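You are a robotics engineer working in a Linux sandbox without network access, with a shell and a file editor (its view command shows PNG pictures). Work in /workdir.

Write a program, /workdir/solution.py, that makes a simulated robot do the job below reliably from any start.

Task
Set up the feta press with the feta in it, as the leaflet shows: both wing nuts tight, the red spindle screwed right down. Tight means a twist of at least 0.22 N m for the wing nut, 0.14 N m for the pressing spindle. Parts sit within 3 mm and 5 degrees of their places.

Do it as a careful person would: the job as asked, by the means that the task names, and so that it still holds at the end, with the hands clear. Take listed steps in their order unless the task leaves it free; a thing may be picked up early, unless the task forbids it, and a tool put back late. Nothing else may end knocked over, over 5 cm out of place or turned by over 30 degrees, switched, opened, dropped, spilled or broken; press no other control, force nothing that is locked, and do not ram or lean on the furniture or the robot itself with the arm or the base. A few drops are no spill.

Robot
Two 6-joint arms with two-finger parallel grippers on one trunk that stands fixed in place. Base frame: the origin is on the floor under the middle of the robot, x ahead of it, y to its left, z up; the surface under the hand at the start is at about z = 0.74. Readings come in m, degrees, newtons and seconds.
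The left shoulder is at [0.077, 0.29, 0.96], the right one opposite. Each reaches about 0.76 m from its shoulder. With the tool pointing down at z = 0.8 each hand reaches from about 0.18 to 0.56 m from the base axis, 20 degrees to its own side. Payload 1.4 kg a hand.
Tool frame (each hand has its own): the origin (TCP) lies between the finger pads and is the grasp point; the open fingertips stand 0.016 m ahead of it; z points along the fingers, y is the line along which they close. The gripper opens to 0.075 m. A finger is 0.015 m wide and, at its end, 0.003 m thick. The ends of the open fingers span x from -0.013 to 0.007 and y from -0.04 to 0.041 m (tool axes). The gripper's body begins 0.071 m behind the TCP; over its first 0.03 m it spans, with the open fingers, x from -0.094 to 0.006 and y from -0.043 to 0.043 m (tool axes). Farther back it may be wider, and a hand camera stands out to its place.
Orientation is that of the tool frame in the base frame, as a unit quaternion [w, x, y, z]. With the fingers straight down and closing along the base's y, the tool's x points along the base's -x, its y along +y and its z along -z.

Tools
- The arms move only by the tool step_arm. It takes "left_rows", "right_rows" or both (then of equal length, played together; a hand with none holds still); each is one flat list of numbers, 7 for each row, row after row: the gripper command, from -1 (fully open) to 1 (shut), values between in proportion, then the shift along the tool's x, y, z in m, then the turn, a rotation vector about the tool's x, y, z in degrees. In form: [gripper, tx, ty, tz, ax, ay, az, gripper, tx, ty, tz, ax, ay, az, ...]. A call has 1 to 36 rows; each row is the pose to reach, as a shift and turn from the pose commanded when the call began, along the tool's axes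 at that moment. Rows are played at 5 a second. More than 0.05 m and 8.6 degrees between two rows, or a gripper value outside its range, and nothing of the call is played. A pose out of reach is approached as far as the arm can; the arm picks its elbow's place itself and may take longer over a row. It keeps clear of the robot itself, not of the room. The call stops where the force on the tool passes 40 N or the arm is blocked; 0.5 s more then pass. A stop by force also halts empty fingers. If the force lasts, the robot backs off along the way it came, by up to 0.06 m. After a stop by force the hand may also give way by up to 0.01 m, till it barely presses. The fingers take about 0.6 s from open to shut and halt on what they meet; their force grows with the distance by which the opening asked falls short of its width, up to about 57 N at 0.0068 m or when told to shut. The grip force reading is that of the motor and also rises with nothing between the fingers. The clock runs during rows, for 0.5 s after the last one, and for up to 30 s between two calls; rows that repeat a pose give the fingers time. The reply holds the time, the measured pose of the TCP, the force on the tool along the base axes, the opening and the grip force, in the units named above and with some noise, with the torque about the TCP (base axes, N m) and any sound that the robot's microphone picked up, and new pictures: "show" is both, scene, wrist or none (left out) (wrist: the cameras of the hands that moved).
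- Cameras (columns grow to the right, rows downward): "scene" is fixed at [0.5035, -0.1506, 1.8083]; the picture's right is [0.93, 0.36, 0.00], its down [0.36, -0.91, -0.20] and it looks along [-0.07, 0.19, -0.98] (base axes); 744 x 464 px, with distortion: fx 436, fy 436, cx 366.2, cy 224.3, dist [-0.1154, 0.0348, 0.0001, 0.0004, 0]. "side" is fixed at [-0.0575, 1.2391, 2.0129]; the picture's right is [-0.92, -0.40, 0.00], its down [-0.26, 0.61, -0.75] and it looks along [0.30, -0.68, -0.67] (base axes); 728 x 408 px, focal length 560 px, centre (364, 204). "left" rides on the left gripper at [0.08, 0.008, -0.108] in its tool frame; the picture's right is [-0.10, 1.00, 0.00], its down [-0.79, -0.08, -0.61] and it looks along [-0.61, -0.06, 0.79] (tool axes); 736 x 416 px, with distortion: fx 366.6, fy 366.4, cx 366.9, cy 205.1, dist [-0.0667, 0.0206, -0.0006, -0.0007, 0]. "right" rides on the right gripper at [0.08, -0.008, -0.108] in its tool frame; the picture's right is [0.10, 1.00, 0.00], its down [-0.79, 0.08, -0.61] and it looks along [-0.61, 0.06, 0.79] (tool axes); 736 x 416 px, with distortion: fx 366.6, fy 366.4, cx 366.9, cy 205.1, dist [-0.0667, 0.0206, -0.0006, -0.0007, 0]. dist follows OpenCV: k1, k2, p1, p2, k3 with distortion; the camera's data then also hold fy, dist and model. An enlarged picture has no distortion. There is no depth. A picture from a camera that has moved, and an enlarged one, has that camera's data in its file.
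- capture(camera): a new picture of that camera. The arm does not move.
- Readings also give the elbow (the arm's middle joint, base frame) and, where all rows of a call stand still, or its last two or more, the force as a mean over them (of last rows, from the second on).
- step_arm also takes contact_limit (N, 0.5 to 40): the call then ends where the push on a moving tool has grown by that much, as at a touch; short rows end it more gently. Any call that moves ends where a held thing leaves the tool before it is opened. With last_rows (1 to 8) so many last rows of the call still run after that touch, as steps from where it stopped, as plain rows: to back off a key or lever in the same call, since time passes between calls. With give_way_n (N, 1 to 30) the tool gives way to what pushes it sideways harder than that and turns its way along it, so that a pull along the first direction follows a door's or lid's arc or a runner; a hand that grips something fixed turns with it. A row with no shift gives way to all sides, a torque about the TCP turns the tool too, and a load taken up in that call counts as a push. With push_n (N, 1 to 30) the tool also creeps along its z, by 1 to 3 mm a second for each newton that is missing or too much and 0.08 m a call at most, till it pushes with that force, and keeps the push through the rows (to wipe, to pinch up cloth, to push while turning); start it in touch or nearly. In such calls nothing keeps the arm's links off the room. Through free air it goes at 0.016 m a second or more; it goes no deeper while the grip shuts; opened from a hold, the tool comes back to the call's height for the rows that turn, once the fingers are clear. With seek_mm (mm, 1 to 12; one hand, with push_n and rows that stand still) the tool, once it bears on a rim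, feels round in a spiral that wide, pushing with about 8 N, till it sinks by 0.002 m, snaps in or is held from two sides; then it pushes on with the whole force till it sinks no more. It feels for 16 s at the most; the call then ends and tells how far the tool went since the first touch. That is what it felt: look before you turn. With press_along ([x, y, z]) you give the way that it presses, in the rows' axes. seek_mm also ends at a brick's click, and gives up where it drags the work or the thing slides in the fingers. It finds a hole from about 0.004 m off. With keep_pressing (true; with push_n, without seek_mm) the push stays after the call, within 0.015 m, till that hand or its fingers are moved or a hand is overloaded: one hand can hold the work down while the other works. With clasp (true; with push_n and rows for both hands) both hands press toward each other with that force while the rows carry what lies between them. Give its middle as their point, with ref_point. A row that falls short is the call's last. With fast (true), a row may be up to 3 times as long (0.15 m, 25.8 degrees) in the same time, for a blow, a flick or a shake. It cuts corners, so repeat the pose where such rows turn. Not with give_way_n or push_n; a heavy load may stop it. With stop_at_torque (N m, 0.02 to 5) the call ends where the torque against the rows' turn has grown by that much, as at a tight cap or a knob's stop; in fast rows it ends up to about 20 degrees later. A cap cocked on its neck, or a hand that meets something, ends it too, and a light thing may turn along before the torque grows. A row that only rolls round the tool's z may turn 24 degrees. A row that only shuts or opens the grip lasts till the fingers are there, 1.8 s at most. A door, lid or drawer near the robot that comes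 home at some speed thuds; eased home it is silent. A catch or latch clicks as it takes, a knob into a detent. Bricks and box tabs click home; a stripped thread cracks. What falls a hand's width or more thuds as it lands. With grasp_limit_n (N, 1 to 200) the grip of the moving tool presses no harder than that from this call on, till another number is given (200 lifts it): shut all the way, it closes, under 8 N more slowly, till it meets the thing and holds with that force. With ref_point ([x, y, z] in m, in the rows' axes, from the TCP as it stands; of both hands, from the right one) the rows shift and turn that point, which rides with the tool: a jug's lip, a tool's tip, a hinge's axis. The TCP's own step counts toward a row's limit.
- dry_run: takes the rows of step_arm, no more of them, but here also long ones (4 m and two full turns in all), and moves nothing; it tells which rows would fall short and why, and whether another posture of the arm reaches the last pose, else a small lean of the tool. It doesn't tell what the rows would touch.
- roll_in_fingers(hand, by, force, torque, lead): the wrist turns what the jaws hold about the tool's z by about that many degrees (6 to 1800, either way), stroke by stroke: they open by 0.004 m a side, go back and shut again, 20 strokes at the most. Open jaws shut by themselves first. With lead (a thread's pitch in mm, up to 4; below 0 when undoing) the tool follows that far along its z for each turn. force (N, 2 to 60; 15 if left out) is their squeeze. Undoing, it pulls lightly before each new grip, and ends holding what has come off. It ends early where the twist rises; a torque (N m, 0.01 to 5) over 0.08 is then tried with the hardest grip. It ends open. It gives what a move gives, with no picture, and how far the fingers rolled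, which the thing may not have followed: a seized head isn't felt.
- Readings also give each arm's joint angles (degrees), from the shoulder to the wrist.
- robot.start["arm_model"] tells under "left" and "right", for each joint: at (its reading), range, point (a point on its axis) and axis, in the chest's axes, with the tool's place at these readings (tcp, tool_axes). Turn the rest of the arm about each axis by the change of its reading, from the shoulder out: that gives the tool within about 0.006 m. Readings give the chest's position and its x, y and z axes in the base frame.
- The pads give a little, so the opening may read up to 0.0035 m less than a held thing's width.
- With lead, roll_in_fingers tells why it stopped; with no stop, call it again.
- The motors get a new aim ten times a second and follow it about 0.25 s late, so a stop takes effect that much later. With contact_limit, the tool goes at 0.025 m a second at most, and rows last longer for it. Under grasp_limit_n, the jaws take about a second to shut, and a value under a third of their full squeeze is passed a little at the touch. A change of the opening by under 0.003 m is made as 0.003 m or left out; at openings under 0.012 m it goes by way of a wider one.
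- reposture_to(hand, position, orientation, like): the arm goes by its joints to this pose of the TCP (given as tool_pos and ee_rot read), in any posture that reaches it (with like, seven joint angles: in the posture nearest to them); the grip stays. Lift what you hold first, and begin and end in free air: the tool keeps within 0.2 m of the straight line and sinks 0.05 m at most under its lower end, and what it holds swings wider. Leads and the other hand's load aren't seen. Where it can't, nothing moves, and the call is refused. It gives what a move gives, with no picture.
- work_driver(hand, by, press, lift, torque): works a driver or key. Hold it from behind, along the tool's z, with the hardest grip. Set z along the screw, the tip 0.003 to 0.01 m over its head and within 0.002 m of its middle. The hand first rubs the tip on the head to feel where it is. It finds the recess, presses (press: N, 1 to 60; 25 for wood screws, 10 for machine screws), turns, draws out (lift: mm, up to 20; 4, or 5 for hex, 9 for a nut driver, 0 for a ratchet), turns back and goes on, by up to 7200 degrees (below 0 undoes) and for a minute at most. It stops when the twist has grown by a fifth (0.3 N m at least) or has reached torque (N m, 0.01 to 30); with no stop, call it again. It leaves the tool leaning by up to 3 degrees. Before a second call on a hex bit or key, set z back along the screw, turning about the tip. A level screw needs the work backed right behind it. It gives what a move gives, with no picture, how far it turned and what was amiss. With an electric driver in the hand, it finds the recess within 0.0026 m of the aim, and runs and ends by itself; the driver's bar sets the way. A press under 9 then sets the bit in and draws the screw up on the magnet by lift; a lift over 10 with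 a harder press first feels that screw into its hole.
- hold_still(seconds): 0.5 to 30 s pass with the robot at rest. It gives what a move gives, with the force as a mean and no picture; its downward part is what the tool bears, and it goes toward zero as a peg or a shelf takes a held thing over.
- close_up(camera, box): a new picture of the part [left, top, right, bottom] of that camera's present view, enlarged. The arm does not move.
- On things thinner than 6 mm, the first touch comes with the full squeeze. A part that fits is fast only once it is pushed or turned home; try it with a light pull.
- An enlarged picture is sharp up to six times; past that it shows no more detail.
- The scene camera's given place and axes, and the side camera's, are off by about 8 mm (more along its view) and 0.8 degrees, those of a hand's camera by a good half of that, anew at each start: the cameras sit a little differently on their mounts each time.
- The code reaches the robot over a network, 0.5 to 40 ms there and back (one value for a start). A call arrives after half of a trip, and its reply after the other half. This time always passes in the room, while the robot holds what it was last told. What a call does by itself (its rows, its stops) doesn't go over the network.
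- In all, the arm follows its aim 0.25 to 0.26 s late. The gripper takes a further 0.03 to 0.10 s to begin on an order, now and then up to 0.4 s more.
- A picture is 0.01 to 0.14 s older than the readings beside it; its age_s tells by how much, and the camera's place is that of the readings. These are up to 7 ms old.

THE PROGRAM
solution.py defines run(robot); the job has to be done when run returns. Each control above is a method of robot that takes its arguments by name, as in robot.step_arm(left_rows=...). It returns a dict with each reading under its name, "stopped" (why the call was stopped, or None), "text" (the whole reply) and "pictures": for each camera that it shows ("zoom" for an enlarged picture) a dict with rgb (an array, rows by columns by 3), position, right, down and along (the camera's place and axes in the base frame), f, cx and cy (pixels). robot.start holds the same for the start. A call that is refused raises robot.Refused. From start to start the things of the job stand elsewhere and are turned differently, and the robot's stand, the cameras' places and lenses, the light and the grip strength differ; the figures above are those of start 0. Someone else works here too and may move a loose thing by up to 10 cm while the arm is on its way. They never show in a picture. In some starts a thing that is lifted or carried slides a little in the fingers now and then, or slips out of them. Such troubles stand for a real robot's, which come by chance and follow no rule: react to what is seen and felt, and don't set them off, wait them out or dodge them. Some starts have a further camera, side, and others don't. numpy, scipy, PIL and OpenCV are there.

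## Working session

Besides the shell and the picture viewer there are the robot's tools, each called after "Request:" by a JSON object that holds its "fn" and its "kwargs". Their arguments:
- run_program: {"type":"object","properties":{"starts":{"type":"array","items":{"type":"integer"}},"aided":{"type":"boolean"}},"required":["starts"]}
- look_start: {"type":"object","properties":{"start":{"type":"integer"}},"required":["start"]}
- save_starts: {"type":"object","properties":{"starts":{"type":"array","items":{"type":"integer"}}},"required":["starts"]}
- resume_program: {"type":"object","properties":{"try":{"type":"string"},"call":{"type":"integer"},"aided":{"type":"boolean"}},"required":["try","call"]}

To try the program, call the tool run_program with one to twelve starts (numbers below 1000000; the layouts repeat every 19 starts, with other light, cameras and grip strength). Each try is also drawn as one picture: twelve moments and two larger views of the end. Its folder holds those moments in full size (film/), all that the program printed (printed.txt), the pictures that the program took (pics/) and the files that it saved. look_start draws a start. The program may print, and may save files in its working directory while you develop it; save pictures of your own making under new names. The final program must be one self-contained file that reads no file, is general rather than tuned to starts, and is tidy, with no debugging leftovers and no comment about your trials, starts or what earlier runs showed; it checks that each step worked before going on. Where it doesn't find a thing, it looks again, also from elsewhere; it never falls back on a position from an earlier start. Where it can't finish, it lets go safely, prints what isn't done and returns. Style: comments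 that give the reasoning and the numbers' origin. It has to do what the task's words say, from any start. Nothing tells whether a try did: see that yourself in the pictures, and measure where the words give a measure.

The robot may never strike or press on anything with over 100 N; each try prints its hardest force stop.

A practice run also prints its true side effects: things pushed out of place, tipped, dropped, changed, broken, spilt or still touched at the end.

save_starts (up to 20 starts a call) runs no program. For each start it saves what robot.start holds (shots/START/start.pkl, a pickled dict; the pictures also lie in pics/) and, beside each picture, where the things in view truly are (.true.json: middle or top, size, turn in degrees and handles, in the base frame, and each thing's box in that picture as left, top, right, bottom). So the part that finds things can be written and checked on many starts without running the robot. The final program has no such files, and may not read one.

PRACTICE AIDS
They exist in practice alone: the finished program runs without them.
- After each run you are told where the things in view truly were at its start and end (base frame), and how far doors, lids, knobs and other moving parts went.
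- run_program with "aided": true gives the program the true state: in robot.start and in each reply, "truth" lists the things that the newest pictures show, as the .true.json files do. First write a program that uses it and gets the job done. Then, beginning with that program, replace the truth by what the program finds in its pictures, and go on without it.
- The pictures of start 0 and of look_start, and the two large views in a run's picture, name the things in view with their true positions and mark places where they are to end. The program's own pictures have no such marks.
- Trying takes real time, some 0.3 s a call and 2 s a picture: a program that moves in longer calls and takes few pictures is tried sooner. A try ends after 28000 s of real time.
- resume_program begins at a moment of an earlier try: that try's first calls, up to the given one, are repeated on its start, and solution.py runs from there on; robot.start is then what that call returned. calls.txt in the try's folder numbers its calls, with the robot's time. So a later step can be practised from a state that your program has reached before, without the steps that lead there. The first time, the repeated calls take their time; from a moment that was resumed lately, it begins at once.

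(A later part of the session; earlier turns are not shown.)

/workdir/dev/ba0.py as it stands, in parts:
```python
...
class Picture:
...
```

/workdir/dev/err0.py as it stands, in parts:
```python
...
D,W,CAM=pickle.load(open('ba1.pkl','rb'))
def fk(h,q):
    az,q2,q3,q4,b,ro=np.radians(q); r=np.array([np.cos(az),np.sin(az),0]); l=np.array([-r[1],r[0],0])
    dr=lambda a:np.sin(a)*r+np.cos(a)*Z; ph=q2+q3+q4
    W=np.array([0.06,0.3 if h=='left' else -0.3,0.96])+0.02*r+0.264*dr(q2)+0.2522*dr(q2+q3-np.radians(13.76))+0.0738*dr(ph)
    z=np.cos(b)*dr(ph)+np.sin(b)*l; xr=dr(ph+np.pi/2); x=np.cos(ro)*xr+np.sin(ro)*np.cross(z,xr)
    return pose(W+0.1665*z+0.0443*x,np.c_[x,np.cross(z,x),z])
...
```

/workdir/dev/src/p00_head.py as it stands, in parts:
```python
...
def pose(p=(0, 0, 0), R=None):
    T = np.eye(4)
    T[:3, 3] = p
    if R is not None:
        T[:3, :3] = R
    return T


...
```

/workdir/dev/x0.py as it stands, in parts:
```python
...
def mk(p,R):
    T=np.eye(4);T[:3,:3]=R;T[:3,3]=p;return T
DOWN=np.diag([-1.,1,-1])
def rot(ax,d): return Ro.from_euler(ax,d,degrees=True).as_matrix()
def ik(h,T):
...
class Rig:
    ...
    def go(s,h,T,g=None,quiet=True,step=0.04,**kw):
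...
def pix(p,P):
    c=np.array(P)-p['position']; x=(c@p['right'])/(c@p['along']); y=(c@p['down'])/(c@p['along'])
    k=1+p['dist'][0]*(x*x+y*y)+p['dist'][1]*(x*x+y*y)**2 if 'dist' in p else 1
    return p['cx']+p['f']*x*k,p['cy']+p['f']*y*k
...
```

```bash
cd /workdir/dev; cat > err1.py <<'EOF'
exec(open('err0.py').read().split("for run in '04'")[0])
np.set_printoptions(suppress=True,linewidth=200)
for run,h in [('0','right'),('0','left'),('4','right')]:
    tr,log=pickle.load(open(f'../runs/004_start{run}/log.pkl','rb'))
    rows=[(j,l) for j,l in enumerate(log) if l.get('full') and l['cam']==h and (run,j) in CAM]
    Ms=[inv(l['tool'])@Picture(l['pic']).told for j,l in rows]; M=pose(np.mean([m[:3,3] for m in Ms],0),Rotation.from_matrix([m[:3,:3] for m in Ms]).mean().as_matrix())
    print(run,h)
    for j,l in rows[:13]:
        t=Picture(l['pic']).told@inv(M); q=x0.ik(h,t)
        if q is None: continue
        g=gap(t,CAM[run,j]@inv(M)); R=t[:3,:3]; A=rot(Z,q[0])
        print(np.round(q).astype(int),'fk',np.round(np.abs(gap(fk(h,q),t)).max(),4),'arm',np.round(g[:3]@A*1e3,1),np.round(g[3:]@A/DEG,2),'tool',np.round(g[:3]@R*1e3,1),np.round(g[3:]@R/DEG,2))
EOF
python3 err1.py
```

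```text
0 right
[ 25  49  46  78 -14  66] fk 0.0 arm [-1.   6.1  7.6] [ 0.42 -3.88 -4.38] tool [ 3.9  1.4 -8.9] [-2.5  -1.13  5.19]
[ 10  48  48  77  14 -66] fk 0.0 arm [-2. -0.  8.] [ 0.33 -2.44 -4.3 ] tool [-1.3  1.8 -8. ] [ 3.16 -1.23  3.6 ]
[ 17 -17 139  17   1  -1] fk 0.0 arm [-7.4  1.6 13.5] [ 2.58 -3.16 -3.59] tool [ -3.    1.8 -15. ] [ 0.37 -3.2   4.38]
[27 24 89 67  0  0] fk 0.0 arm [-1.   3.6  5.8] [-0.57 -3.33 -4.72] tool [ 1.   3.5 -5.8] [ 0.59 -3.31  4.73]
[ 38  12 103  59 -14  70] fk 0.0 arm [-0.   8.5  7.8] [ 0.35 -3.95 -4.41] tool [ 5.7  2.8 -9.6] [-2.58 -0.98  5.25]
[ 15  12 103  60  14 -71] fk 0.0 arm [-2.   0.3  8.1] [ 0.25 -2.71 -4.32] tool [-1.7  1.9 -7.9] [ 3.51 -1.07  3.55]
[ 16 -44 149  40  11 -23] fk 0.0 arm [-5.7 -0.2 13.6] [ 2.08 -3.29 -3.85] tool [ -3.9   1.2 -14.2] [ 2.02 -3.56  3.64]
[ 18  13 112  19   1  -7] fk 0.0 arm [-6.7  1.7 13.1] [ 2.36 -2.98 -3.73] tool [ -2.4   1.6 -14.6] [ 0.63 -2.98  4.37]
[ 21  38  72  67 -17  63] fk 0.0 arm [-1.5  4.4  6.9] [ 0.19 -4.33 -4.42] tool [ 2.5 -0.  -8. ] [-2.51 -1.31  5.51]
[  4  39  68  71   9 -71] fk 0.0 arm [-2.1 -1.2  8.3] [ 0.07 -3.02 -4.44] tool [ 0.4  1.7 -8.4] [ 3.57 -1.04  3.88]
[  7 -31 147  26   3 -10] fk 0.0 arm [-7.2 -0.2 12.7] [ 2.49 -3.34 -3.58] tool [ -2.2   0.  -14.5] [ 0.86 -3.43  4.2 ]
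[11 36 74 73 -4 -4] fk 0.0 arm [-1.5  0.4  5.1] [-0.33 -3.86 -4.62] tool [ 1.7  0.1 -5. ] [ 0.35 -3.48  4.91]
0 left
[-25   6 120  14   0  -1] fk 0.0 arm [-5.1  5.  -2.3] [-0.04  3.35 -0.1 ] tool [ 5.3  5.1 -1.4] [0.06 3.35 0.07]
[  2  -8 133  15   1   0] fk 0.0 arm [-3.1 -0.6 -2.4] [-0.49  3.07 -0.17] tool [ 3.9 -0.6 -0.1] [ 0.48  3.07 -0.16]
[ 0 45 56 78  0  0] fk 0.0 arm [0.2 0.6 6. ] [-0.5   2.64  0.29] tool [-0.2  0.6 -6. ] [ 0.49  2.64 -0.29]
[ 10  29  79  66 -14  68] fk 0.0 arm [-1.5 -0.8  3.6] [-0.34  2.79  0.2 ] tool [-1.1 -1.7 -3.4] [ 2.58  0.69 -0.89]
[ -9  29  80  65  14 -68] fk 0.0 arm [-1.1  2.   4.1] [-0.9   2.76  0.36] tool [-2.5  1.8 -3.6] [-2.26  1.84  0.24]
[  1 -38 151  28   0   0] fk 0.0 arm [-2.6 -0.6 -2.6] [-0.5   2.96 -0.03] tool [ 3.6 -0.6  0.3] [ 0.41  2.96 -0.3 ]
[  4  13 104  63   0   0] fk 0.0 arm [ 0.7 -2.1  6.4] [-0.61  2.69  0.07] tool [-0.7 -2.1 -6.4] [ 0.62  2.69 -0.08]
[ 16   1 117  58 -14  71] fk 0.0 arm [-1.6 -2.5  4. ] [-0.35  2.57  0.19] tool [-2.8 -2.3 -3.5] [ 2.42  0.5  -0.83]
[ -7   1 117  58  14 -71] fk 0.0 arm [-1.3  0.7  4.5] [-1.    2.57  0.29] tool [-1.4  1.4 -4.3] [-2.12  1.77  0.27]
[ -9 -42 147  47  15 -33] fk 0.0 arm [-2.8 -0.1 -0.4] [-0.84  2.88 -0.01] tool [ 2.2  1.6 -0.9] [-0.93  2.83  0.4 ]
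[ 30  56  49  84  -2 -10] fk 0.0 arm [ 2.  -5.6  5.8] [-1.11  2.76  0.39] tool [ 0.  -5.9 -5.8] [ 0.65  2.91 -0.32]
[ 34  36  81  64 -13  53] fk 0.0 arm [-1.6 -6.9  4.3] [-0.68  2.89  0.07] tool [-5.1 -6.1 -2.5] [ 2.63  1.15 -0.73]
[ 23  41  71  73  11 -77] fk 0.0 arm [ 1.4 -3.9  5.5] [-1.45  2.47  0.5 ] tool [ 2.5 -1.5 -6.2] [-2.09  2.02  0.1 ]
4 right
[ 32  43  58  73 -13  66] fk 0.0 arm [  0.1 -13.1   2.7] [-1.63  2.99 -0.04] tool [-12.4  -5.    0.5] [ 3.28 -0.33 -0.84]
[ 17  43  57  73  14 -67] fk 0.0 arm [6.1 0.7 2.1] [-0.28  1.73 -0.14] tool [-3.5 -5.4 -1.2] [-1.41  0.92  0.51]
[ 24 -21 142  19   1   0] fk 0.0 arm [ 4.4 -8.2 -0.9] [-1.33  1.94 -0.81] tool [-2.8 -8.2  3.4] [ 1.53  1.95 -0.21]
[33 37 69 74  0  0] fk 0.0 arm [  8.1 -10.9   2.3] [-1.67  1.63 -0.15] tool [ -8.2 -10.9  -2.2] [1.68 1.63 0.13]
[ 42  24  88  64 -14  69] fk 0.0 arm [ -1.6 -16.2   1.4] [-1.77  3.13 -0.23] tool [-14.6  -7.1   2.3] [ 3.49 -0.56 -0.68]
[ 23  23  88  63  14 -69] fk 0.0 arm [ 5.4 -0.8  2.5] [-0.48  1.73 -0.07] tool [-1.8 -5.4 -2.1] [-1.38  1.06  0.43]
[ 28 -38 149  32   6  -9] fk 0.0 arm [ 5.2 -7.7 -1.5] [-1.25  1.76 -0.72] tool [-1.9 -8.5  3.6] [1.12 1.98 0.01]
[ 19   1 125  16   1  -4] fk 0.0 arm [ 4.4 -5.5 -0.2] [-1.23  1.86 -0.46] tool [-2.9 -5.8  2.8] [ 1.11  1.96 -0.36]
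[13 34 75 73 -2 -2] fk 0.0 arm [ 8.8 -4.5  3.8] [-1.14  1.46  0.07] tool [-8.5 -5.  -3.8] [ 1.08  1.5  -0.1 ]
[ 23  21  94  61 -16  67] fk 0.0 arm [ -1.  -12.2   3.1] [-1.49  2.64 -0.11] tool [-11.3  -5.8   0.3] [ 2.93 -0.36 -0.7 ]
[  3  22  91  64  11 -72] fk 0.0 arm [4.5 5.8 2.9] [-0.24  1.44 -0.08] tool [-7.3 -2.6 -1.5] [-1.26  0.66  0.35]
[  4 -43 149  39   8 -17] fk 0.0 arm [ 5.8 -0.8 -1.2] [-0.92  1.52 -0.73] tool [-3.5 -2.6  4.1] [0.67 1.78 0.29]
[23 27 88 70 -3 -8] fk 0.0 arm [ 8.8 -6.6  2.4] [-1.21  0.94 -0.04] tool [-7.6 -7.9 -2.8] [1.05 1.1  0.09]
```

```bash
cd /workdir/dev; cat > err2.py <<'EOF'
exec(open('err0.py').read().split("for run in '04'")[0])
np.set_printoptions(suppress=True,linewidth=200)
for run,h in [('0','right'),('0','left'),('4','right'),('4','left')]:
    tr,log=pickle.load(open(f'../runs/004_start{run}/log.pkl','rb'))
    rows=[(j,l) for j,l in enumerate(log) if l.get('full') and l['cam']==h and (run,j) in CAM]
    Ms=[inv(l['tool'])@Picture(l['pic']).told for j,l in rows]; M=pose(np.mean([m[:3,3] for m in Ms],0),Rotation.from_matrix([m[:3,:3] for m in Ms]).mean().as_matrix())
    A=[];b=[];Q=[]
    for j,l in rows:
        t=Picture(l['pic']).told@inv(M); q=x0.ik(h,t)
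        if q is None: continue
        g=gap(t,CAM[run,j]@inv(M)); R=t[:3,:3]
        J=np.array([gap(fk(h,q),fk(h,q+1e-3*e))/1e-3 for e in np.eye(6)]).T
        J[:3]/=MM; J[3:]/=DEG
        Jp=J.copy();Jp[3:]=0;Jr=J.copy();Jr[:3]=0
        cm=t@M
        F=np.c_[Jp,Jr,np.r_[R,0*R],np.r_[np.eye(3),0*R],np.r_[0*R,R]]
        A.append(F);b.append(np.r_[g[:3]/MM,g[3:]/DEG]);Q.append(q)
    A=np.array(A);b=np.array(b); sd=np.r_[[1]*6,[3]*6,[4]*3,[1]*3,[.5]*3]; w=np.ones(len(A))
    for it in range(5):
        W_=(w[:,None]*[1,1,1,4,4,4]).ravel()/0.6; F=A.reshape(-1,A.shape[2])*W_[:,None]
        p=np.linalg.solve(F.T@F+np.diag(sd**-2.),F.T@(b.ravel()*W_)); r=b-A@p; w=1/np.sqrt(1+((r*[1,1,1,4,4,4])**2).mean(1))
    print(run,h,'pos',np.round(p[:6],2),'rot',np.round(p[6:12],2),np.round(p[12:],1)); print('  rms',np.round(np.sqrt(np.median(r**2,0))*1.48,2))
    if h=='right' and run=='0':
        for q,rr in zip(Q,r): print('   ',np.round(q).astype(int),np.round(rr,2))
EOF
python3 err2.py
```

```text
0 right pos [ 0.22  0.71 -0.52 -1.25  0.06  0.01] rot [-0.12 -1.14 -1.14 -1.14  0.08  4.19] [-0.1  0.2 -8.5 -7.8 -2.1  2.3  0.4  0.   0.1]
  rms [0.96 0.74 1.56 0.08 0.22 0.09]
    [ 25  49  46  78 -14  66] [ 0.4   1.03  0.29 -0.04  0.2  -0.01]
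    [ 10  48  48  77  14 -66] [ 0.18  0.5   0.69 -0.1   0.29  0.07]
    [ 17 -17 139  17   1  -1] [-0.62 -0.32  2.25 -0.01  0.22  0.02]
    [27 24 89 67  0  0] [-0.51  0.03 -1.99 -0.3  -0.03 -0.3 ]
    [ 38  12 103  59 -14  70] [-0.82  1.73 -1.32 -0.1   0.13 -0.04]
    [ 15  12 103  60  14 -71] [-0.76  0.49 -1.04 -0.09  0.01  0.05]
    [ 16 -44 149  40  11 -23] [ 0.75  0.35  1.07  0.04 -0.57 -0.09]
    [ 18  13 112  19   1  -7] [-0.54 -0.73  3.53 -0.04  0.44  0.06]
    [ 21  38  72  67 -17  63] [-0.05 -0.75 -0.47  0.03  0.04 -0.09]
    [  4  39  68  71   9 -71] [-0.7  -0.37  0.59 -0.1   0.04 -0.02]
    [  7 -31 147  26   3 -10] [-0.67 -0.05  0.74  0.1  -0.04  0.12]
    [11 36 74 73 -4 -4] [-0.57 -1.62 -1.83  0.17 -0.06 -0.23]
    [ 20  22  94  60 -17  65] [-0.99 -0.28 -1.42 -0.   -0.17  0.01]
    [  0  24  90  63  10 -73] [-0.74 -0.23 -0.05 -0.02 -0.04 -0.04]
    [ -1 -44 150  38   7 -20] [ 1.37 -0.91  0.56  0.   -0.56  0.27]
    [ -1 -44 150  38   7 -20] [ 0.43 -0.85  1.26 -0.07 -0.21  0.19]
0 left pos [ 0.1  -0.16  0.54  1.57 -0.78 -0.03] rot [ 0.59  0.84  0.84  0.84 -0.72  0.27] [-1.3 -0.6 -5.7  7.9  1.8 -0.7  0.1  0.4  0. ]
  rms [0.57 0.91 1.13 0.24 0.15 0.08]
4 right pos [-0.42 -0.52  1.02  0.94 -0.6  -0.16] rot [-0.32  0.82  0.82  0.82 -0.67 -0.39] [-7.9 -3.4 -2.7  7.6  3.1 -1.1  0.6 -0.7 -0. ]
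  rms [0.54 1.32 1.1  0.2  0.23 0.09]
4 left pos [-0.15 -0.21  0.79 -0.17  0.42  0.1 ] rot [0.34 0.14 0.14 0.14 0.55 0.47] [ 4.1  2.  -6.1  2.5 -0.4  0.4  0.5 -0.7  0. ]
  rms [0.33 0.69 0.92 0.37 0.19 0.11]
```

```bash
cd /workdir/dev; cat > err3.py <<'EOF'
exec(open('err0.py').read().split("for run in '04'")[0])
np.set_printoptions(suppress=True,linewidth=200)
def torques(h,q):
    # gravity torque per joint for a rough mass model
    def U(q):
        az,q2,q3,q4,b,ro=np.radians(q); T=fk(h,q); e=0.264*np.cos(q2); w=e+0.2522*np.cos(q2+q3-np.radians(13.76)); w5=w+0.0738*np.cos(q2+q3+q4)
        g=T[2,3]-0.96-0.09*T[2,2]-0.04*T[2,0]
        return 9.8*(1.2*e/2+1.0*(e+w)/2+0.45*(w+w5)/2+0.4*w5+0.7*g)
    return np.array([-(U(q+1e-3*e)-U(q))/1e-3/DEG for e in np.eye(6)])
for name in('joint','joint+world','joint+world+sag','joint+world+sag+play','sep'):
  print(name)
  for run,h in [('0','right'),('0','left'),('4','right'),('4','left')]:
    tr,log=pickle.load(open(f'../runs/004_start{run}/log.pkl','rb'))
    rows=[(j,l) for j,l in enumerate(log) if l.get('full') and l['cam']==h and (run,j) in CAM]
    Ms=[inv(l['tool'])@Picture(l['pic']).told for j,l in rows]; M=pose(np.mean([m[:3,3] for m in Ms],0),Rotation.from_matrix([m[:3,:3] for m in Ms]).mean().as_matrix())
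    A=[];b=[];Q=[]
    for j,l in rows:
        t=Picture(l['pic']).told@inv(M); q=x0.ik(h,t)
        if q is None: continue
        g=gap(Picture(l['pic']).told,CAM[run,j]); R=t[:3,:3]
        J=np.array([gap(fk(h,q)@M,fk(h,q+1e-3*e)@M)/1e-3 for e in np.eye(6)]).T
        J[:3]/=MM; J[3:]/=DEG; tq=torques(h,q)
        F=[J,np.r_[R,0*R],np.r_[0*R,R]]; sd=[3]*6+[4]*3+[.4]*3
        if 'world' in name or name=='sep': F+=[np.r_[np.eye(3),0*R]]; sd+=[10]*3
        if 'sag' in name or name=='sep': F+=[(J*tq)[:,1:5]]; sd+=[0.2,0.2,.5,.5]
        if 'play' in name: F+=[(J*np.tanh(tq/0.05))[:,4:]]; sd+=[.3,.3]
        if name=='sep':
            Jp=J.copy();Jp[3:]=0; F+=[Jp]; sd+=[2]*6
        A.append(np.hstack(F));b.append(np.r_[g[:3]/MM,g[3:]/DEG]);Q.append(q)
    A=np.array(A);b=np.array(b); sd=np.array(sd,float); w=np.ones(len(A))
    for it in range(5):
        W_=(w[:,None]*[1,1,1,4,4,4]).ravel()/0.6; F=A.reshape(-1,A.shape[2])*W_[:,None]
        p=np.linalg.solve(F.T@F+np.diag(sd**-2.),F.T@(b.ravel()*W_)); r=b-A@p; w=1/np.sqrt(1+((r*[1,1,1,4,4,4])**2).mean(1))
    print(' ',run,h[0],'rms',np.round(np.sqrt(np.median(r**2,0))*1.48,2),np.round(p[:6],1),np.round(p[6:12],1),np.round(p[12:],2))
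EOF
python3 err3.py
```

```text
joint
  0 r rms [3.13 2.72 6.94 0.17 0.37 0.12] [ 0.3 -2.7  3.  -3.3  0.   4.6] [ 2.3 -1.7 -6.1  0.5 -0.1  0.1] []
  0 l rms [2.08 1.81 4.43 0.2  0.24 0.12] [ 0.2  1.6 -1.7  2.4 -0.7 -0.1] [-3.6 -0.5 -5.1 -0.   0.4  0. ] []
  4 r rms [2.   1.5  3.69 0.27 0.37 0.1 ] [-0.4  1.8 -1.8  2.2 -0.7 -0.5] [-8.4 -2.1 -2.4  0.6 -0.6  0. ] []
  4 l rms [1.06 0.86 1.42 0.38 0.21 0.13] [-0.3  0.   0.3 -0.1  0.5 -0. ] [ 5.1  2.  -4.6  0.2 -0.7 -0. ] []
joint+world
  0 r rms [0.36 0.56 0.57 0.09 0.22 0.09] [ 0.  -0.1  0.5 -3.8  0.1  4.3] [-0.7 -2.4 -5.6  0.4  0.   0.1] [-15.17  -2.49   3.62]
  0 l rms [0.27 0.22 0.52 0.23 0.2  0.09] [ 0.2 -0.   0.3  2.3 -0.7 -0.1] [-2.  -0.6 -6.9 -0.   0.4  0. ] [10.09  1.1  -1.53]
  4 r rms [0.45 0.6  0.8  0.2  0.21 0.1 ] [-0.3 -0.2  1.   1.7 -0.7 -0.4] [-6.2 -1.8 -2.4  0.6 -0.7  0. ] [11.2   4.22  0.3 ]
  4 l rms [0.42 0.48 0.53 0.31 0.24 0.12] [-0.1 -0.2  0.9 -0.3  0.5  0.1] [ 5.5  2.6 -4.9  0.3 -0.7 -0. ] [ 2.8  -0.86  1.11]
joint+world+sag
  0 r rms [0.34 0.69 0.55 0.08 0.13 0.08] [ 0.1 -1.   1.4 -3.3  0.   4.4] [-0.2 -2.5 -4.6  0.4  0.1  0.1] [-13.86  -2.41   1.95   0.06  -0.2    0.49   0.01]
  0 l rms [0.4  0.17 0.42 0.2  0.15 0.09] [ 0.3 -0.5 -0.1  2.6 -0.7 -0. ] [-1.5 -0.6 -5.1 -0.   0.4  0. ] [10.72  0.81 -1.67  0.04  0.03  0.53  0.01]
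  4 r rms [0.34 0.62 0.54 0.18 0.15 0.11] [-0.3 -1.1  0.8  2.1 -0.7 -0.4] [-5.3 -1.8  0.6  0.6 -0.7  0. ] [12.36  4.24  0.75  0.07 -0.01  0.75  0.22]
  4 l rms [0.35 0.65 0.64 0.32 0.17 0.11] [-0.1 -0.7  1.1 -0.1  0.5  0.1] [ 5.7  2.6 -4.5  0.3 -0.7 -0. ] [ 3.29 -0.9   0.16  0.03 -0.06  0.25 -0.35]
joint+world+sag+play
  0 r rms [0.35 0.69 0.56 0.07 0.13 0.09] [ 0.1 -1.   1.4 -3.3  0.   4.4] [-0.2 -2.5 -4.6  0.4  0.   0.1] [-13.84  -2.42   2.02   0.06  -0.19   0.51  -0.04   0.03  -0.1 ]
  0 l rms [0.4  0.16 0.42 0.2  0.14 0.09] [ 0.3 -0.5 -0.1  2.6 -0.7 -0. ] [-1.5 -0.6 -5.  -0.   0.3  0. ] [10.74  0.81 -1.63  0.04  0.03  0.53 -0.03  0.03  0.05]
  4 r rms [0.34 0.61 0.54 0.18 0.15 0.12] [-0.2 -1.1  0.8  2.1 -0.7 -0.4] [-5.3 -1.8  0.9  0.6 -0.8  0. ] [12.49  4.15  1.02  0.07 -0.01  0.8   0.04  0.11  0.01]
  4 l rms [0.36 0.63 0.69 0.32 0.17 0.1 ] [-0.1 -0.7  1.1 -0.1  0.5  0.1] [ 5.8  2.6 -4.7  0.3 -0.6 -0. ] [ 3.27 -0.88 -0.03  0.03 -0.07  0.22 -0.23 -0.08 -0.03]
sep
  0 r rms [0.4  0.59 0.47 0.06 0.13 0.09] [-0.1 -1.   0.7 -2.6  0.1  4.3] [-0.  -1.  -4.3  0.4  0.   0.1] [-13.41  -2.52   2.27   0.06  -0.21   0.51  -0.01   0.22   0.03   0.78  -0.65  -0.15  -0.52]
  0 l rms [0.25 0.31 0.51 0.22 0.1  0.08] [ 0.7 -0.2  0.3  1.8 -0.7  0.3] [-1.5 -0.7 -5.   0.1  0.4  0. ] [10.21  1.47 -1.08  0.05  0.04  0.52  0.08 -0.42 -0.46 -0.27  0.43 -0.24 -0.35]
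  4 r rms [0.37 0.63 0.33 0.2  0.14 0.09] [-0.3 -0.6  0.8  1.6 -0.7 -0.4] [-5.3 -0.6  0.6  0.6 -0.7  0. ] [11.98  4.19  0.7   0.08 -0.    0.77  0.17  0.1  -0.6   0.02  0.38 -0.12 -0.52]
  4 l rms [0.26 0.63 0.58 0.39 0.13 0.11] [ 0.4 -0.4  1.2 -0.2  0.5  0.5] [ 5.7  0.9 -4.6  0.5 -0.7 -0. ] [ 2.45 -0.47  0.2   0.04 -0.09  0.28 -0.24 -0.52 -0.44  0.27 -0.33 -0.27  0.29]
```

```bash
cd /workdir
cat > solution.py <<'EOF'
import sys; sys.path.insert(0,'/workdir/dev')
from x0 import *
def run(robot):
    R=Rig(robot); tr=robot.start['truth']
    b=[o for o in tr if o['name']=='press base'][0]; c=np.array(b['centre']); a=np.radians(b['yaw']); d=np.array([np.cos(a),np.sin(a),0]); d*=np.sign(d[0])
    R.go('right',mk([0.2,-0.45,1.0],rot('z',-50)@DOWN))
    rod=c-0.088*d; rod[2]=0.84
    Rm=rot('z',-20)@DOWN
    R.go('left',mk(rod+[0,0,0.09],Rm),quiet=False,show='both')
    R.go('left',mk(rod,Rm),quiet=False,step=0.02,show='both')
    R.go('left',mk(rod,Rm),1,quiet=False)
    R.go('left',mk(rod,Rm),1,quiet=False)
    def base():
        r=robot.capture(camera='scene'); print([(o['centre'],o['yaw'],o['tilt']) for o in r['truth'] if o['name']=='press base'])
    for k in range(1,4):
        R.go('left',mk(rod+[-0.04*k,0,0],Rm),1,quiet=False,step=0.01); base()
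    for k in range(1,4):
        R.go('left',mk(rod+[-0.12,0,0],rot('z',12*k)@Rm),1,quiet=False,step=0.01); base()
    p=rod+[-0.12,0,0]
    R.go('left',mk(p,rot('z',36)@Rm),-1,quiet=False)
    R.go('left',mk(p+[0,0,0.1],rot('z',36)@Rm),-1,quiet=False)
    R.go('left',mk([0.2,0.45,1.0],rot('z',50)@DOWN),show='scene')
EOF
```

```text
(no output)
```

Request:
{"fn": "run_program", "kwargs": {"starts": [0], "aided": true}}

```text
start 0: the program ran to its end; ended at 25 s after 20 calls; force stops 0; side effects: none; picture: runs/005_start0/film.png
truly, at the start (base frame, m): press base middle [0.544, 0.073, 0.807], turned 174.0 degrees; drip tray middle [0.62, 0.324, 0.761], turned -80.0 degrees; drain plate middle [0.5, 0.304, 0.766], turned -80.0 degrees; cheese mould middle [0.36, 0.324, 0.779], turned 87.0 degrees; feta block middle [0.544, -0.147, 0.772], turned -89.0 degrees; pressing plate middle [0.381, -0.139, 0.767], turned 13.0 degrees; cross bar middle [0.63, -0.196, 0.769], turned -89.0 degrees; spacer tube middle [0.439, 0.425, 0.795], turned -80.0 degrees; spacer tube middle [0.538, 0.442, 0.795], turned -80.0 degrees; wing nut middle [0.472, -0.279, 0.76], turned 38.0 degrees; wing nut middle [0.408, -0.292, 0.76], turned 7.0 degrees; pressing spindle middle [0.571, -0.251, 0.783], turned -123.0 degrees; green prep board middle [0.51, -0.197, 0.757], turned -89.0 degrees; white prep board middle [0.504, 0.34, 0.753], turned -80.0 degrees
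truly, at the end (base frame, m): press base middle [0.448, 0.084, 0.807], turned 179.0 degrees; drip tray middle [0.62, 0.324, 0.761], turned -80.0 degrees; drain plate middle [0.5, 0.304, 0.766], turned -80.0 degrees; cheese mould middle [0.36, 0.324, 0.779], turned 87.0 degrees; feta block middle [0.544, -0.147, 0.772], turned -89.0 degrees; pressing plate middle [0.381, -0.139, 0.767], turned 13.0 degrees; cross bar middle [0.63, -0.196, 0.769], turned -89.0 degrees; spacer tube middle [0.439, 0.425, 0.795], turned -80.0 degrees; spacer tube middle [0.538, 0.442, 0.795], turned -80.0 degrees; wing nut middle [0.472, -0.279, 0.76], turned 38.0 degrees; wing nut middle [0.408, -0.292, 0.76], turned 7.0 degrees; pressing spindle middle [0.571, -0.251, 0.783], turned -123.0 degrees; white prep board middle [0.504, 0.34, 0.753], turned -80.0 degrees
left at [447.8  80.9 931.7] err [-8.7 -1.3  1.7] [-1.6 -2.7  2.6] None [-3.1, 2.3, -0.8] [-0.07, -0.1, 0.02] 0.075 0.0
left at [437.6  88.3 844.7] err [-18.9   6.1   4.7] [-0.2 -0.2  2.4] None [0.12, -0.27, 0.04] [0.02, 0.02, 0.03] 0.075 0.1
left at [436.8  87.  844.5] err [-19.7   4.8   4.5] [-0.5  0.2  2.4] None [-2.26, 0.31, 0.12] [-0.01, -0.03, -0.03] 0.0069 57.0
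left at [436.8  87.  844.5] err [-19.7   4.8   4.5] [-0.5  0.2  2.4] None [-2.4, 0.14, 0.62] [-0.01, -0.04, -0.03] 0.0069 57.1
left at [414.7  83.7 843.9] err [-1.8  1.5  3.9] [-1.3 -3.9  2.3] None [5.52, -0.6, 3.75] [-0.03, 0.05, 0.01] 0.0066 57.2
[([0.526, 0.076, 0.807], 173.0, 0)]
left at [374.7  82.2 843.9] err [-1.8  0.   3.9] [-1.2 -4.   2.3] None [6.07, -0.42, 3.57] [-0.1, 0.05, 0.06] 0.0066 57.0
[([0.487, 0.079, 0.807], 176.0, 0)]
left at [337.   81.8 843.4] err [ 0.5 -0.4  3.4] [-0.9 -4.4  2.1] None [6.32, 0.72, 4.39] [-0.08, 0.02, 0.04] 0.0069 56.7
[([0.45, 0.085, 0.807], 180.0, 0)]
left at [335.5  78.6 843.4] err [-1.  -3.6  3.4] [-1.1 -4.1  1.3] None [4.07, -0.28, 4.34] [-0.04, -0.08, -0.05] 0.0066 57.3
[([0.45, 0.085, 0.807], 180.0, 0)]
left at [336.   75.7 843.5] err [-0.5 -6.5  3.5] [-1.9 -4.3  2. ] None [2.94, -1.88, 1.69] [0.06, -0.07, -0.09] 0.0063 56.7
[([0.45, 0.085, 0.807], 180.0, 0)]
left at [334.7  72.4 844.1] err [-1.8 -9.8  4.1] [-2.5 -4.2  2.2] None [4.25, -3.26, 2.64] [0.2, -0.05, -0.14] 0.0063 56.9
[([0.448, 0.084, 0.807], 179.0, 0)]
left at [334.8  72.4 843.7] err [-1.7 -9.8  3.7] [-2.5 -4.3  2.1] None [-0.25, -0.2, 0.19] [0.04, 0.03, 0.0] 0.0747 0.0
left at [310.5  88.2 943.3] err [-26.    6.    3.3] [-2.5 -4.2  2. ] None [0.48, -0.43, -0.27] [0.0, 0.0, 0.0] 0.0747 0.2
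```

```bash
cd /workdir; cat > solution.py <<'EOF'
import sys; sys.path.insert(0,'/workdir/dev')
from x0 import *
def extra(r):
    keys=('time_s','left_','right_','chest')
    print('    q',r['left_joint angles'],[l for l in r['text'].split('\n') if not l.startswith(keys)], [k for k in r if not k.startswith(keys) and k not in('stopped','text','pictures')])
def run(robot):
    R=Rig(robot)
    R.go('right',mk([0.2,-0.45,1.0],rot('z',-50)@DOWN))
    Rm=DOWN
    for p in ([0.40,0.3,0.93],[0.46,0.3,0.93],[0.48,0.3,0.93],[0.49,0.3,0.93],[0.50,0.3,0.93],[0.51,0.3,0.93],[0.52,0.3,0.93],[0.54,0.3,0.93],[0.54,0.3,0.90],[0.54,0.3,0.90],[0.50,0.3,0.90],[0.40,0.3,0.90]):
        print('ik',p,None if ik('left',mk(p,Rm)) is None else np.round(ik('left',mk(p,Rm)),1))
        extra(R.go('left',mk(p,Rm),quiet=False))
    print(robot.dry_run(left_rows=[-1,-0.15,0,0,0,0,0])['text'])
    print(robot.dry_run(left_rows=[-1,-0.1,0,0,0,0,0])['text'])
    print(robot.dry_run(left_rows=[-1,-0.05,0,0,0,0,0]))
    q=Ro.from_matrix(DOWN).as_quat()
    r=robot.reposture_to(hand='left',position=[0.36,0.0,0.9],orientation=[q[3],q[0],q[1],q[2]]); print(r['left_tool_pos'],r['left_ee_rot'],r['time_s']); extra(r)
    R.cmd['left']=mk([0.36,0.0,0.9],DOWN)
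    extra(R.go('left',mk([0.36,0.02,0.80],DOWN),1,quiet=False))
    extra(R.go('left',mk([0.36,0.02,0.73],DOWN),1,quiet=False,step=0.005,contact_limit=3))
    for k in range(3):
        r=robot.step_arm(left_rows=[1,0,0,0,0,0,0]*3); print(r['left_tool_pos'],r['left_ee_rot'],r['left_mean force'])
    r=robot.step_arm(left_rows=[1,0,0,-0.02,0,0,0]*4); print(r['left_tool_pos'],r['left_ee_rot'],r['left_mean force'])
    r=robot.step_arm(left_rows=[1,0,0,0.018,0,0,0]*4); print(r['left_tool_pos'],r['left_ee_rot'],r['left_mean force'])
    for k in range(8):
        r=robot.step_arm(left_rows=[1,0,0,0.002,0,0,0]*4); print(r['left_tool_pos'],r['left_ee_rot'],r['left_mean force'],r['left_torque'])
    r=robot.step_arm(left_rows=[1,0,0,-0.036,0,0,0]*4); print(r['left_tool_pos'],r['left_ee_rot'],r['left_mean force'])
    r=robot.step_arm(left_rows=[1,0,0,0.018,0,0,0]*4); print(r['left_tool_pos'],r['left_ee_rot'],r['left_mean force'])
    r=robot.step_arm(left_rows=[1,0,0,0.0,0,0,0]*10,push_n=5); print(r['left_tool_pos'],r['left_ee_rot'],r['left_wrist_force']); extra(r)
    r=robot.step_arm(left_rows=[1,0,0,0.0,0,0,0]*4); print(r['left_tool_pos'],r['left_ee_rot'],r['left_mean force'])
    r=robot.step_arm(left_rows=[1,0,0,-0.02,0,0,0]*4); print(r['left_tool_pos'],r['left_ee_rot'],r['left_mean force'])
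EOF
```

```text
(no output)
```

Request:
{"fn": "run_program", "kwargs": {"starts": [0]}}

```text
start 0: the program ran to its end; ended at 48 s after 37 calls; force stops 0; side effects: none; picture: runs/006_start0/film.png
truly, at the start (base frame, m): press base middle [0.544, 0.073, 0.807], turned 174.0 degrees; drip tray middle [0.62, 0.324, 0.761], turned -80.0 degrees; drain plate middle [0.5, 0.304, 0.766], turned -80.0 degrees; cheese mould middle [0.36, 0.324, 0.779], turned 87.0 degrees; feta block middle [0.544, -0.147, 0.772], turned -89.0 degrees; pressing plate middle [0.381, -0.139, 0.767], turned 13.0 degrees; cross bar middle [0.63, -0.196, 0.769], turned -89.0 degrees; spacer tube middle [0.439, 0.425, 0.795], turned -80.0 degrees; spacer tube middle [0.538, 0.442, 0.795], turned -80.0 degrees; wing nut middle [0.472, -0.279, 0.76], turned 38.0 degrees; wing nut middle [0.408, -0.292, 0.76], turned 7.0 degrees; pressing spindle middle [0.571, -0.251, 0.783], turned -123.0 degrees; green prep board middle [0.51, -0.197, 0.757], turned -89.0 degrees; white prep board middle [0.504, 0.34, 0.753], turned -80.0 degrees
truly, at the end (base frame, m): press base middle [0.544, 0.073, 0.807], turned 174.0 degrees; drip tray middle [0.62, 0.324, 0.761], turned -80.0 degrees; drain plate middle [0.5, 0.304, 0.766], turned -80.0 degrees; cheese mould middle [0.36, 0.324, 0.779], turned 87.0 degrees; feta block middle [0.544, -0.147, 0.772], turned -89.0 degrees; pressing plate middle [0.381, -0.139, 0.767], turned 13.0 degrees; cross bar middle [0.63, -0.196, 0.769], turned -89.0 degrees; spacer tube middle [0.439, 0.425, 0.795], turned -80.0 degrees; spacer tube middle [0.538, 0.442, 0.795], turned -80.0 degrees; wing nut middle [0.472, -0.279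, 0.76], turned 38.0 degrees; wing nut middle [0.408, -0.292, 0.76], turned 7.0 degrees; pressing spindle middle [0.571, -0.251, 0.783], turned -123.0 degrees; green prep board middle [0.51, -0.197, 0.757], turned -89.0 degrees; white prep board middle [0.504, 0.34, 0.753], turned -80.0 degrees; feta press leaflet middle [0.811, 0.073, 0.873], turned -93.0 degrees
 0.25, -0.13] [-0.01, 0.0, 0.01] 0.0 43.8
    q [39.3, 47.1, 0.0, 80.0, 52.6, 89.8, 39.6] ["left joints allow a turn about the tool's z of: [160.0, -80.0]"] ["left joints allow a turn about the tool's z of"]
left at [359.  19. 758.] err [-1. -1. 28.] [-0.3  0.2  0.2] stopped in row 12 (left hand): the force on the tool changed by as much as was asked; the commanded pose now lies on the row's line, as far along as the tool got [0.6, -0.6, 1.5] [0.01, 0.03, 0.0] 0.0 43.4
    q [39.2, 51.1, 0.0, 83.0, 45.9, 89.7, 39.4] ["left joints allow a turn about the tool's z of: [160.0, -80.0]", "stopped in row 12 (left hand): the force on the tool changed by as much as was asked; the commanded pose now lies on the row's line, as far along as the tool got"] ["left joints allow a turn about the tool's z of", 'stopped in row 12 (left hand)']
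[0.359, 0.019, 0.758] [-0.002, -0.002, 1.0, -0.003] [0.42, -0.36, 0.63]
[0.359, 0.019, 0.758] [-0.002, -0.002, 1.0, -0.003] [0.26, -0.41, 0.59]
[0.359, 0.019, 0.758] [-0.002, -0.002, 1.0, -0.003] [0.5, -0.51, 0.3]
[0.359, 0.0197, 0.7758] [-0.002, -0.002, 1.0, -0.002] [0.33, -0.16, -0.66]
[0.3598, 0.0189, 0.7619] [-0.001, -0.002, 1.0, -0.003] [0.04, -0.09, 0.48]
[0.3597, 0.0194, 0.7592] [-0.001, -0.002, 1.0, -0.003] [-0.51, 0.32, 0.44] [-0.02, 0.01, -0.02]
[0.3593, 0.0192, 0.7575] [-0.002, -0.002, 1.0, -0.002] [-0.82, 0.61, 2.44] [0.01, 0.0, -0.01]
[0.3593, 0.0192, 0.7571] [-0.002, -0.002, 1.0, -0.002] [-0.49, 0.45, 4.28] [-0.02, -0.05, 0.01]
[0.3594, 0.0195, 0.7568] [-0.002, -0.002, 1.0, -0.002] [-0.42, 0.6, 6.88] [-0.02, -0.04, 0.0]
[0.3591, 0.0194, 0.7563] [-0.002, -0.002, 1.0, -0.003] [-0.04, 0.85, 10.46] [0.02, -0.08, -0.01]
[0.3588, 0.0195, 0.7561] [-0.004, -0.002, 1.0, -0.002] [0.33, 0.69, 12.21] [0.01, -0.09, -0.03]
[0.3583, 0.0192, 0.7555] [-0.006, -0.002, 1.0, -0.004] [0.28, 0.94, 16.13] [0.03, -0.1, 0.01]
[0.358, 0.0191, 0.7551] [-0.007, -0.001, 1.0, -0.004] [0.41, 1.01, 19.2] [0.02, -0.15, 0.0]
[0.3585, 0.0194, 0.7774] [-0.003, -0.001, 1.0, -0.003] [0.62, -0.44, -0.49]
[0.3592, 0.0193, 0.7624] [-0.002, -0.001, 1.0, -0.004] [-0.39, 0.16, 0.54]
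[0.3585, 0.0195, 0.7569] [-0.003, -0.001, 1.0, -0.003] [-0.8, 0.2, 5.9]
    q [39.1, 51.1, 0.0, 83.3, 45.6, 89.5, 39.2] ["left joints allow a turn about the tool's z of: [160.0, -80.0]"] ["left joints allow a turn about the tool's z of"]
[0.3585, 0.0195, 0.7569] [-0.003, -0.001, 1.0, -0.003] [-0.22, 0.87, 6.1]
[0.3581, 0.0202, 0.7712] [-0.004, -0.001, 1.0, -0.003] [-0.01, 0.09, -0.84]
```

```bash
cd /workdir; head -c 5200 runs/006_start0/printed.txt
```

```text
ik [0.4, 0.3, 0.93] [ 0.  25.5 84.6 69.9  0.   0. ]
left at [397.3 300.4 930.2] err [-2.7  0.4  0.2] [ 0.1 -0.3  0.2] None [-1.06, 0.48, -0.15] [0.0, 0.06, 0.01] 0.075 0.1
    q [0.0, 24.5, 0.0, 85.9, 69.3, 90.1, 0.1] ["left joints allow a turn about the tool's z of: [120.0, -120.0]"] ["left joints allow a turn about the tool's z of"]
ik [0.46, 0.3, 0.93] [ 0.  40.7 60.7 78.6  0.   0. ]
left at [459.  300.1 931.4] err [-1.   0.1  1.4] [ 0.1 -0.5  0.1] None [-1.22, -0.06, -0.43] [0.03, 0.0, 0.03] 0.075 0.1
    q [0.0, 39.8, 0.0, 61.8, 77.9, 90.1, 0.1] ["left joints allow a turn about the tool's z of: [120.0, -120.0]"] ["left joints allow a turn about the tool's z of"]
ik [0.48, 0.3, 0.93] [ 0.  47.3 49.3 83.4  0.   0. ]
left at [480.3 300.8 930.9] err [0.3 0.8 0.9] [ 0.1 -0.5  0.2] None [-2.23, -0.01, -0.41] [0.02, -0.02, -0.01] 0.075 0.0
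    q [-0.1, 46.6, 0.0, 50.3, 82.6, 90.1, 0.1] ["left joints allow a turn about the tool's z of: [120.0, -120.0]"] ["left joints allow a turn about the tool's z of"]
ik [0.49, 0.3, 0.93] None
left at [498.4 300.8 929.7] err [ 8.4  0.8 -0.3] [ 0.1 -2.2  0.2] None [-2.89, 0.31, -0.74] [-0.01, -0.06, 0.02] 0.075 0.1
    q [-0.1, 51.0, 0.0, 42.4, 84.4, 90.1, 0.1] ["left joints allow a turn about the tool's z of: [120.0, -120.0]"] ["left joints allow a turn about the tool's z of"]
ik [0.5, 0.3, 0.93] None
left at [512.2 301.  927.9] err [12.2  1.  -2.1] [ 0.1 -4.2  0.2] None [-2.8, -0.4, -0.8] [-0.01, -0.16, 0.0] 0.075 0.0
    q [-0.1, 53.2, 0.0, 38.6, 83.9, 90.1, 0.1] ['left hand out of reach, approached as far as the arm can: row 2 (row 2: joint 4 at its end (1 is at the shoulder); short by 0.006 m and 0.0 degrees)', "left joints allow a turn about the tool's z of: [120.0, -120.0]"] ['left hand out of reach, approached as far as the arm can', "left joints allow a turn about the tool's z of"]
ik [0.51, 0.3, 0.93] None
left at [513.7 301.  926.4] err [ 3.7  1.  -3.6] [ 0.2 -4.5  0.2] None [-3.0, 0.3, -0.6] [-0.02, -0.18, 0.0] 0.075 0.1
    q [-0.1, 53.5, 0.0, 38.2, 83.8, 90.2, 0.1] ['left hand out of reach, approached as far as the arm can: row 2 (row 2: joint 4 at its end (1 is at the shoulder); short by 0.007 m and 0.0 degrees)', "left joints allow a turn about the tool's z of: [120.0, -120.0]"] ['left hand out of reach, approached as far as the arm can', "left joints allow a turn about the tool's z of"]
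ik [0.52, 0.3, 0.93] None
left at [518.  301.7 924.1] err [-2.   1.7 -5.9] [ 0.1 -4.9  0.2] None [-2.8, -0.1, -1.3] [0.0, -0.19, -0.01] 0.075 0.0
    q [-0.2, 54.4, 0.0, 37.1, 83.6, 90.1, 0.0] ['left hand out of reach, approached as far as the arm can: row 2 (row 2: joint 4 at its end (1 is at the shoulder); short by 0.007 m and 0.0 degrees)', "left joints allow a turn about the tool's z of: [120.0, -120.0]"] ['left hand out of reach, approached as far as the arm can', "left joints allow a turn about the tool's z of"]
ik [0.54, 0.3, 0.93] None
left at [522.4 301.4 925.4] err [-17.6   1.4  -4.6] [ 0.1 -5.8  0.2] None [-3.6, 0.2, -0.7] [0.02, -0.21, 0.0] 0.075 0.0
    q [-0.1, 54.8, 0.0, 35.9, 83.4, 90.1, 0.1] ['left hand out of reach, approached as far as the arm can: row 1 (row 1: joint 4 at its end (1 is at the shoulder); short by 0.008 m and 0.0 degrees)', "left joints allow a turn about the tool's z of: [120.0, -120.0]"] ['left hand out of reach, approached as far as the arm can', "left joints allow a turn about the tool's z of"]
ik [0.54, 0.3, 0.9] None
left at [501.8 299.9 895.2] err [-38.2  -0.1  -4.8] [ 0.1 -0.5  0.1] None [2.56, 0.09, 0.0] [0.01, 0.0, -0.02] 0.075 0.1
    q [0.0, 53.3, 0.0, 46.3, 79.8, 90.1, 0.1] ["left joints allow a turn about the tool's z of: [120.0, -120.0]"] ["left joints allow a turn about the tool's z of"]
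ik [0.54, 0.3, 0.9] None
left at [501.7 299.9 895.2] err [-38.3  -0.1  -4.8] [ 0.1 -0.5  0.1] None [2.44, -0.05, 0.19] [0.0, -0.01, 0.01] 0.075 0.0
    q [0.0, 53.3, 0.0, 46.3, 79.8, 90.1, 0.1] ["left joints allow a turn about the tool's z of: [120.0, -120.0]"] ["left joints allow a turn about the tool's z of"]
ik [0.5, 0.3, 0.9] [ 0.  53.9 44.2 81.9  0.   0. ]
left at [461.3 300.5 894.3] err [-38.7   0.5  -5.7] [ 0.1 -0.6  0.1] None [1.39, 0.17, -0.1] [0.0, 0.01, 0.03] 0.075 0.1
    q [0.0, 40.7, 0.0, 68.9, 69.9, 90.1, 0.1] ["left joints allow a turn about the tool's z of: [120.0, -120.0]"] ["left joints allow a turn about the tool's z of"]
ik [0.4, 0.3, 0.9] [ 0.  26.6 89.9 63.5  0.   0. ]
left at [361.6 299.8 894.3] err [-38.4  -0.2  -5.7] [ 0.1 -0.7  0.1] None [0.38, 0.04, -0.17] [0.03, 0.05, 0.03] 0.075 0.0
    q [0.1, 18.2, 0.0, 103.1, 58.1, 90.1, 0.1] ["left joints allow a turn about the tool's z of: [120.0, -120.0]"] ["left joints allow a turn about the tool's z of"]
every row is in reach
every row is in reach
{'stopped': None, 'text': 'every row is in reach', 'every row is in reach': '', 'pictures': {}}
[0.3605, -0.0003, 0.9006] [0.003, 0.003, 1.0, -0.003] 19.3
    q [41.0, 43.9, 0.0, 62.0, 73.6, 89.9, 40.7] [] []
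left at [360.7  17.1 799.2] err [ 0.7 -2.9 -0.8] [-0.3  0.   0.3] None [-0.19, 0.25, -0.13] [-0.01, 0.0, 0.01] 0.0 43.8
    q [39.3, 47.1, 0.0, 80.0, 52.6, 89.8, 39.6] ["left joints allow a turn about the tool's z of: [1
```

```bash
cd /workdir
python3 - <<'EOF'
import pickle
for s in range(19):
    d=pickle.load(open(f'/workdir/shots/{s}/start.pkl','rb')); print(s,d['left_tool_pos'],d['left_joint angles'],d['right_tool_pos'],d['right_joint angles'],round(d['pictures']['left']['f']),round(d['pictures']['right']['f']),d['pictures']['left']['rgb'].shape[:2]) if s in (1,4,5,7,12,13,16,17,18) else 0
EOF
cat > solution.py <<'EOF'
import sys; sys.path.insert(0,'/workdir/dev')
from x0 import *
def run(robot):
    R=Rig(robot); out=dict(start=robot.start,zoom=[],hand=[])
    for h,s in(('left',1),('right',-1)):
        T=mk([0.10,s*0.55,1.0],rot('z',s*80)@DOWN)
        R.go(h,T)
    r=robot.capture(camera='scene'); p=out['scene']=r['pictures']['scene']; out['truth']=r['truth']
    uv=np.array([pix(p,[x,y,0.76]) for x in np.linspace(0.2,0.74,10) for y in np.linspace(-0.47,0.68,20)])
    lo=np.maximum(uv.min(0),0).astype(int); hi=np.minimum(uv.max(0),[744,464]).astype(int)
    w,hh=248,154
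    for u in np.linspace(lo[0],max(hi[0]-w,lo[0]),int(np.ceil((hi[0]-lo[0])/(w-20)))):
        for v in np.linspace(lo[1],max(hi[1]-hh,lo[1]),int(np.ceil((hi[1]-lo[1])/(hh-14)))):
            if ((uv>[u,v])&(uv<[u+w,v+hh])).all(1).any():
                z=robot.close_up(camera='scene',box=[int(u),int(v),int(u)+w,int(v)+hh]); out['zoom'].append(z['pictures']['zoom'])
    for h,s in(('left',1),('right',-1)):
        for g,p,yaw in[(-1,[0.30,0.3*s,0.98],-20*s),(0,[0.33,0.2*s,0.95],30*s),(1,[0.33,0.1*s,0.95],-50*s)]:
            r=R.go(h,mk(p,rot('z',yaw)@DOWN),g,show='wrist'); z=robot.close_up(camera=h,box=[200,90,540,282])
            out['hand'].append(dict(h=h,pic=r['pictures'][h],zoom=z['pictures']['zoom'],tool=pose(r,h),w=r[h+'_gripper_width']))
        R.go(h,mk([0.10,s*0.55,1.0],rot('z',s*80)@DOWN))
    pickle.dump(out,open('survey.pkl','wb'))
EOF
```

```text
1 [0.3123, 0.1166, 0.9923] [31.6, 16.9, 0.0, 82.4, 80.7, 89.7, 31.3] [0.3105, -0.1227, 0.9667] [30.9, 15.5, 0.0, 89.9, 74.3, 89.6, 30.7] 367 367 (416, 736)
4 [0.2386, 0.4874, 0.9658] [-39.9, 4.3, 0.0, 103.4, 72.3, 90.4, -39.7] [0.2773, -0.4338, 1.0008] [-26.8, 4.9, 0.0, 94.8, 80.4, 90.6, -26.6] 367 367 (416, 736)
5 [0.2483, 0.4804, 0.9661] [-37.6, 4.9, 0.0, 102.7, 72.4, 90.4, -37.4] [0.3089, -0.127, 1.01] [30.4, 15.2, 0.0, 80.4, 84.0, 89.7, 30.2] 367 367 (416, 736)
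7 [0.205, 0.5151, 0.9655] [-48.6, 3.2, 0.0, 104.6, 72.1, 90.3, -48.3] [0.2996, -0.397, 0.9926] [-18.6, 6.1, 0.0, 95.3, 78.6, 90.5, -18.4] 367 367 (416, 736)
12 [0.2526, 0.474, 1.0103] [-36.1, 4.7, 0.0, 92.8, 82.1, 90.5, -35.8] [0.3148, -0.1108, 0.9667] [32.2, 17.8, 0.0, 87.0, 75.0, 89.6, 31.9] 367 367 (416, 736)
13 [0.1918, 0.5227, 0.9676] [-51.6, 2.8, 0.0, 104.6, 72.7, 90.3, -51.1] [0.3038, -0.3832, 0.9625] [-15.9, 6.4, 0.0, 101.9, 71.9, 90.5, -15.7] 367 367 (416, 736)
16 [0.2337, 0.4902, 1.0159] [-40.9, 4.0, 0.0, 92.3, 83.5, 90.4, -40.7] [0.2818, -0.4291, 0.9646] [-25.6, 5.1, 0.0, 102.8, 72.0, 90.5, -25.3] 367 367 (416, 736)
17 [0.2588, 0.0887, 1.002] [41.2, 11.1, 0.0, 87.3, 81.6, 90.3, 40.9] [0.2991, -0.1497, 0.9655] [27.9, 10.3, 0.0, 96.6, 72.7, 89.8, 27.7] 367 367 (416, 736)
18 [0.3228, 0.091, 0.9664] [34.4, 21.7, 0.0, 81.7, 76.3, 90.2, 34.1] [0.2769, -0.1859, 1.0259] [23.4, 3.4, 0.0, 90.6, 85.8, 89.7, 23.2] 367 367 (416, 736)
```

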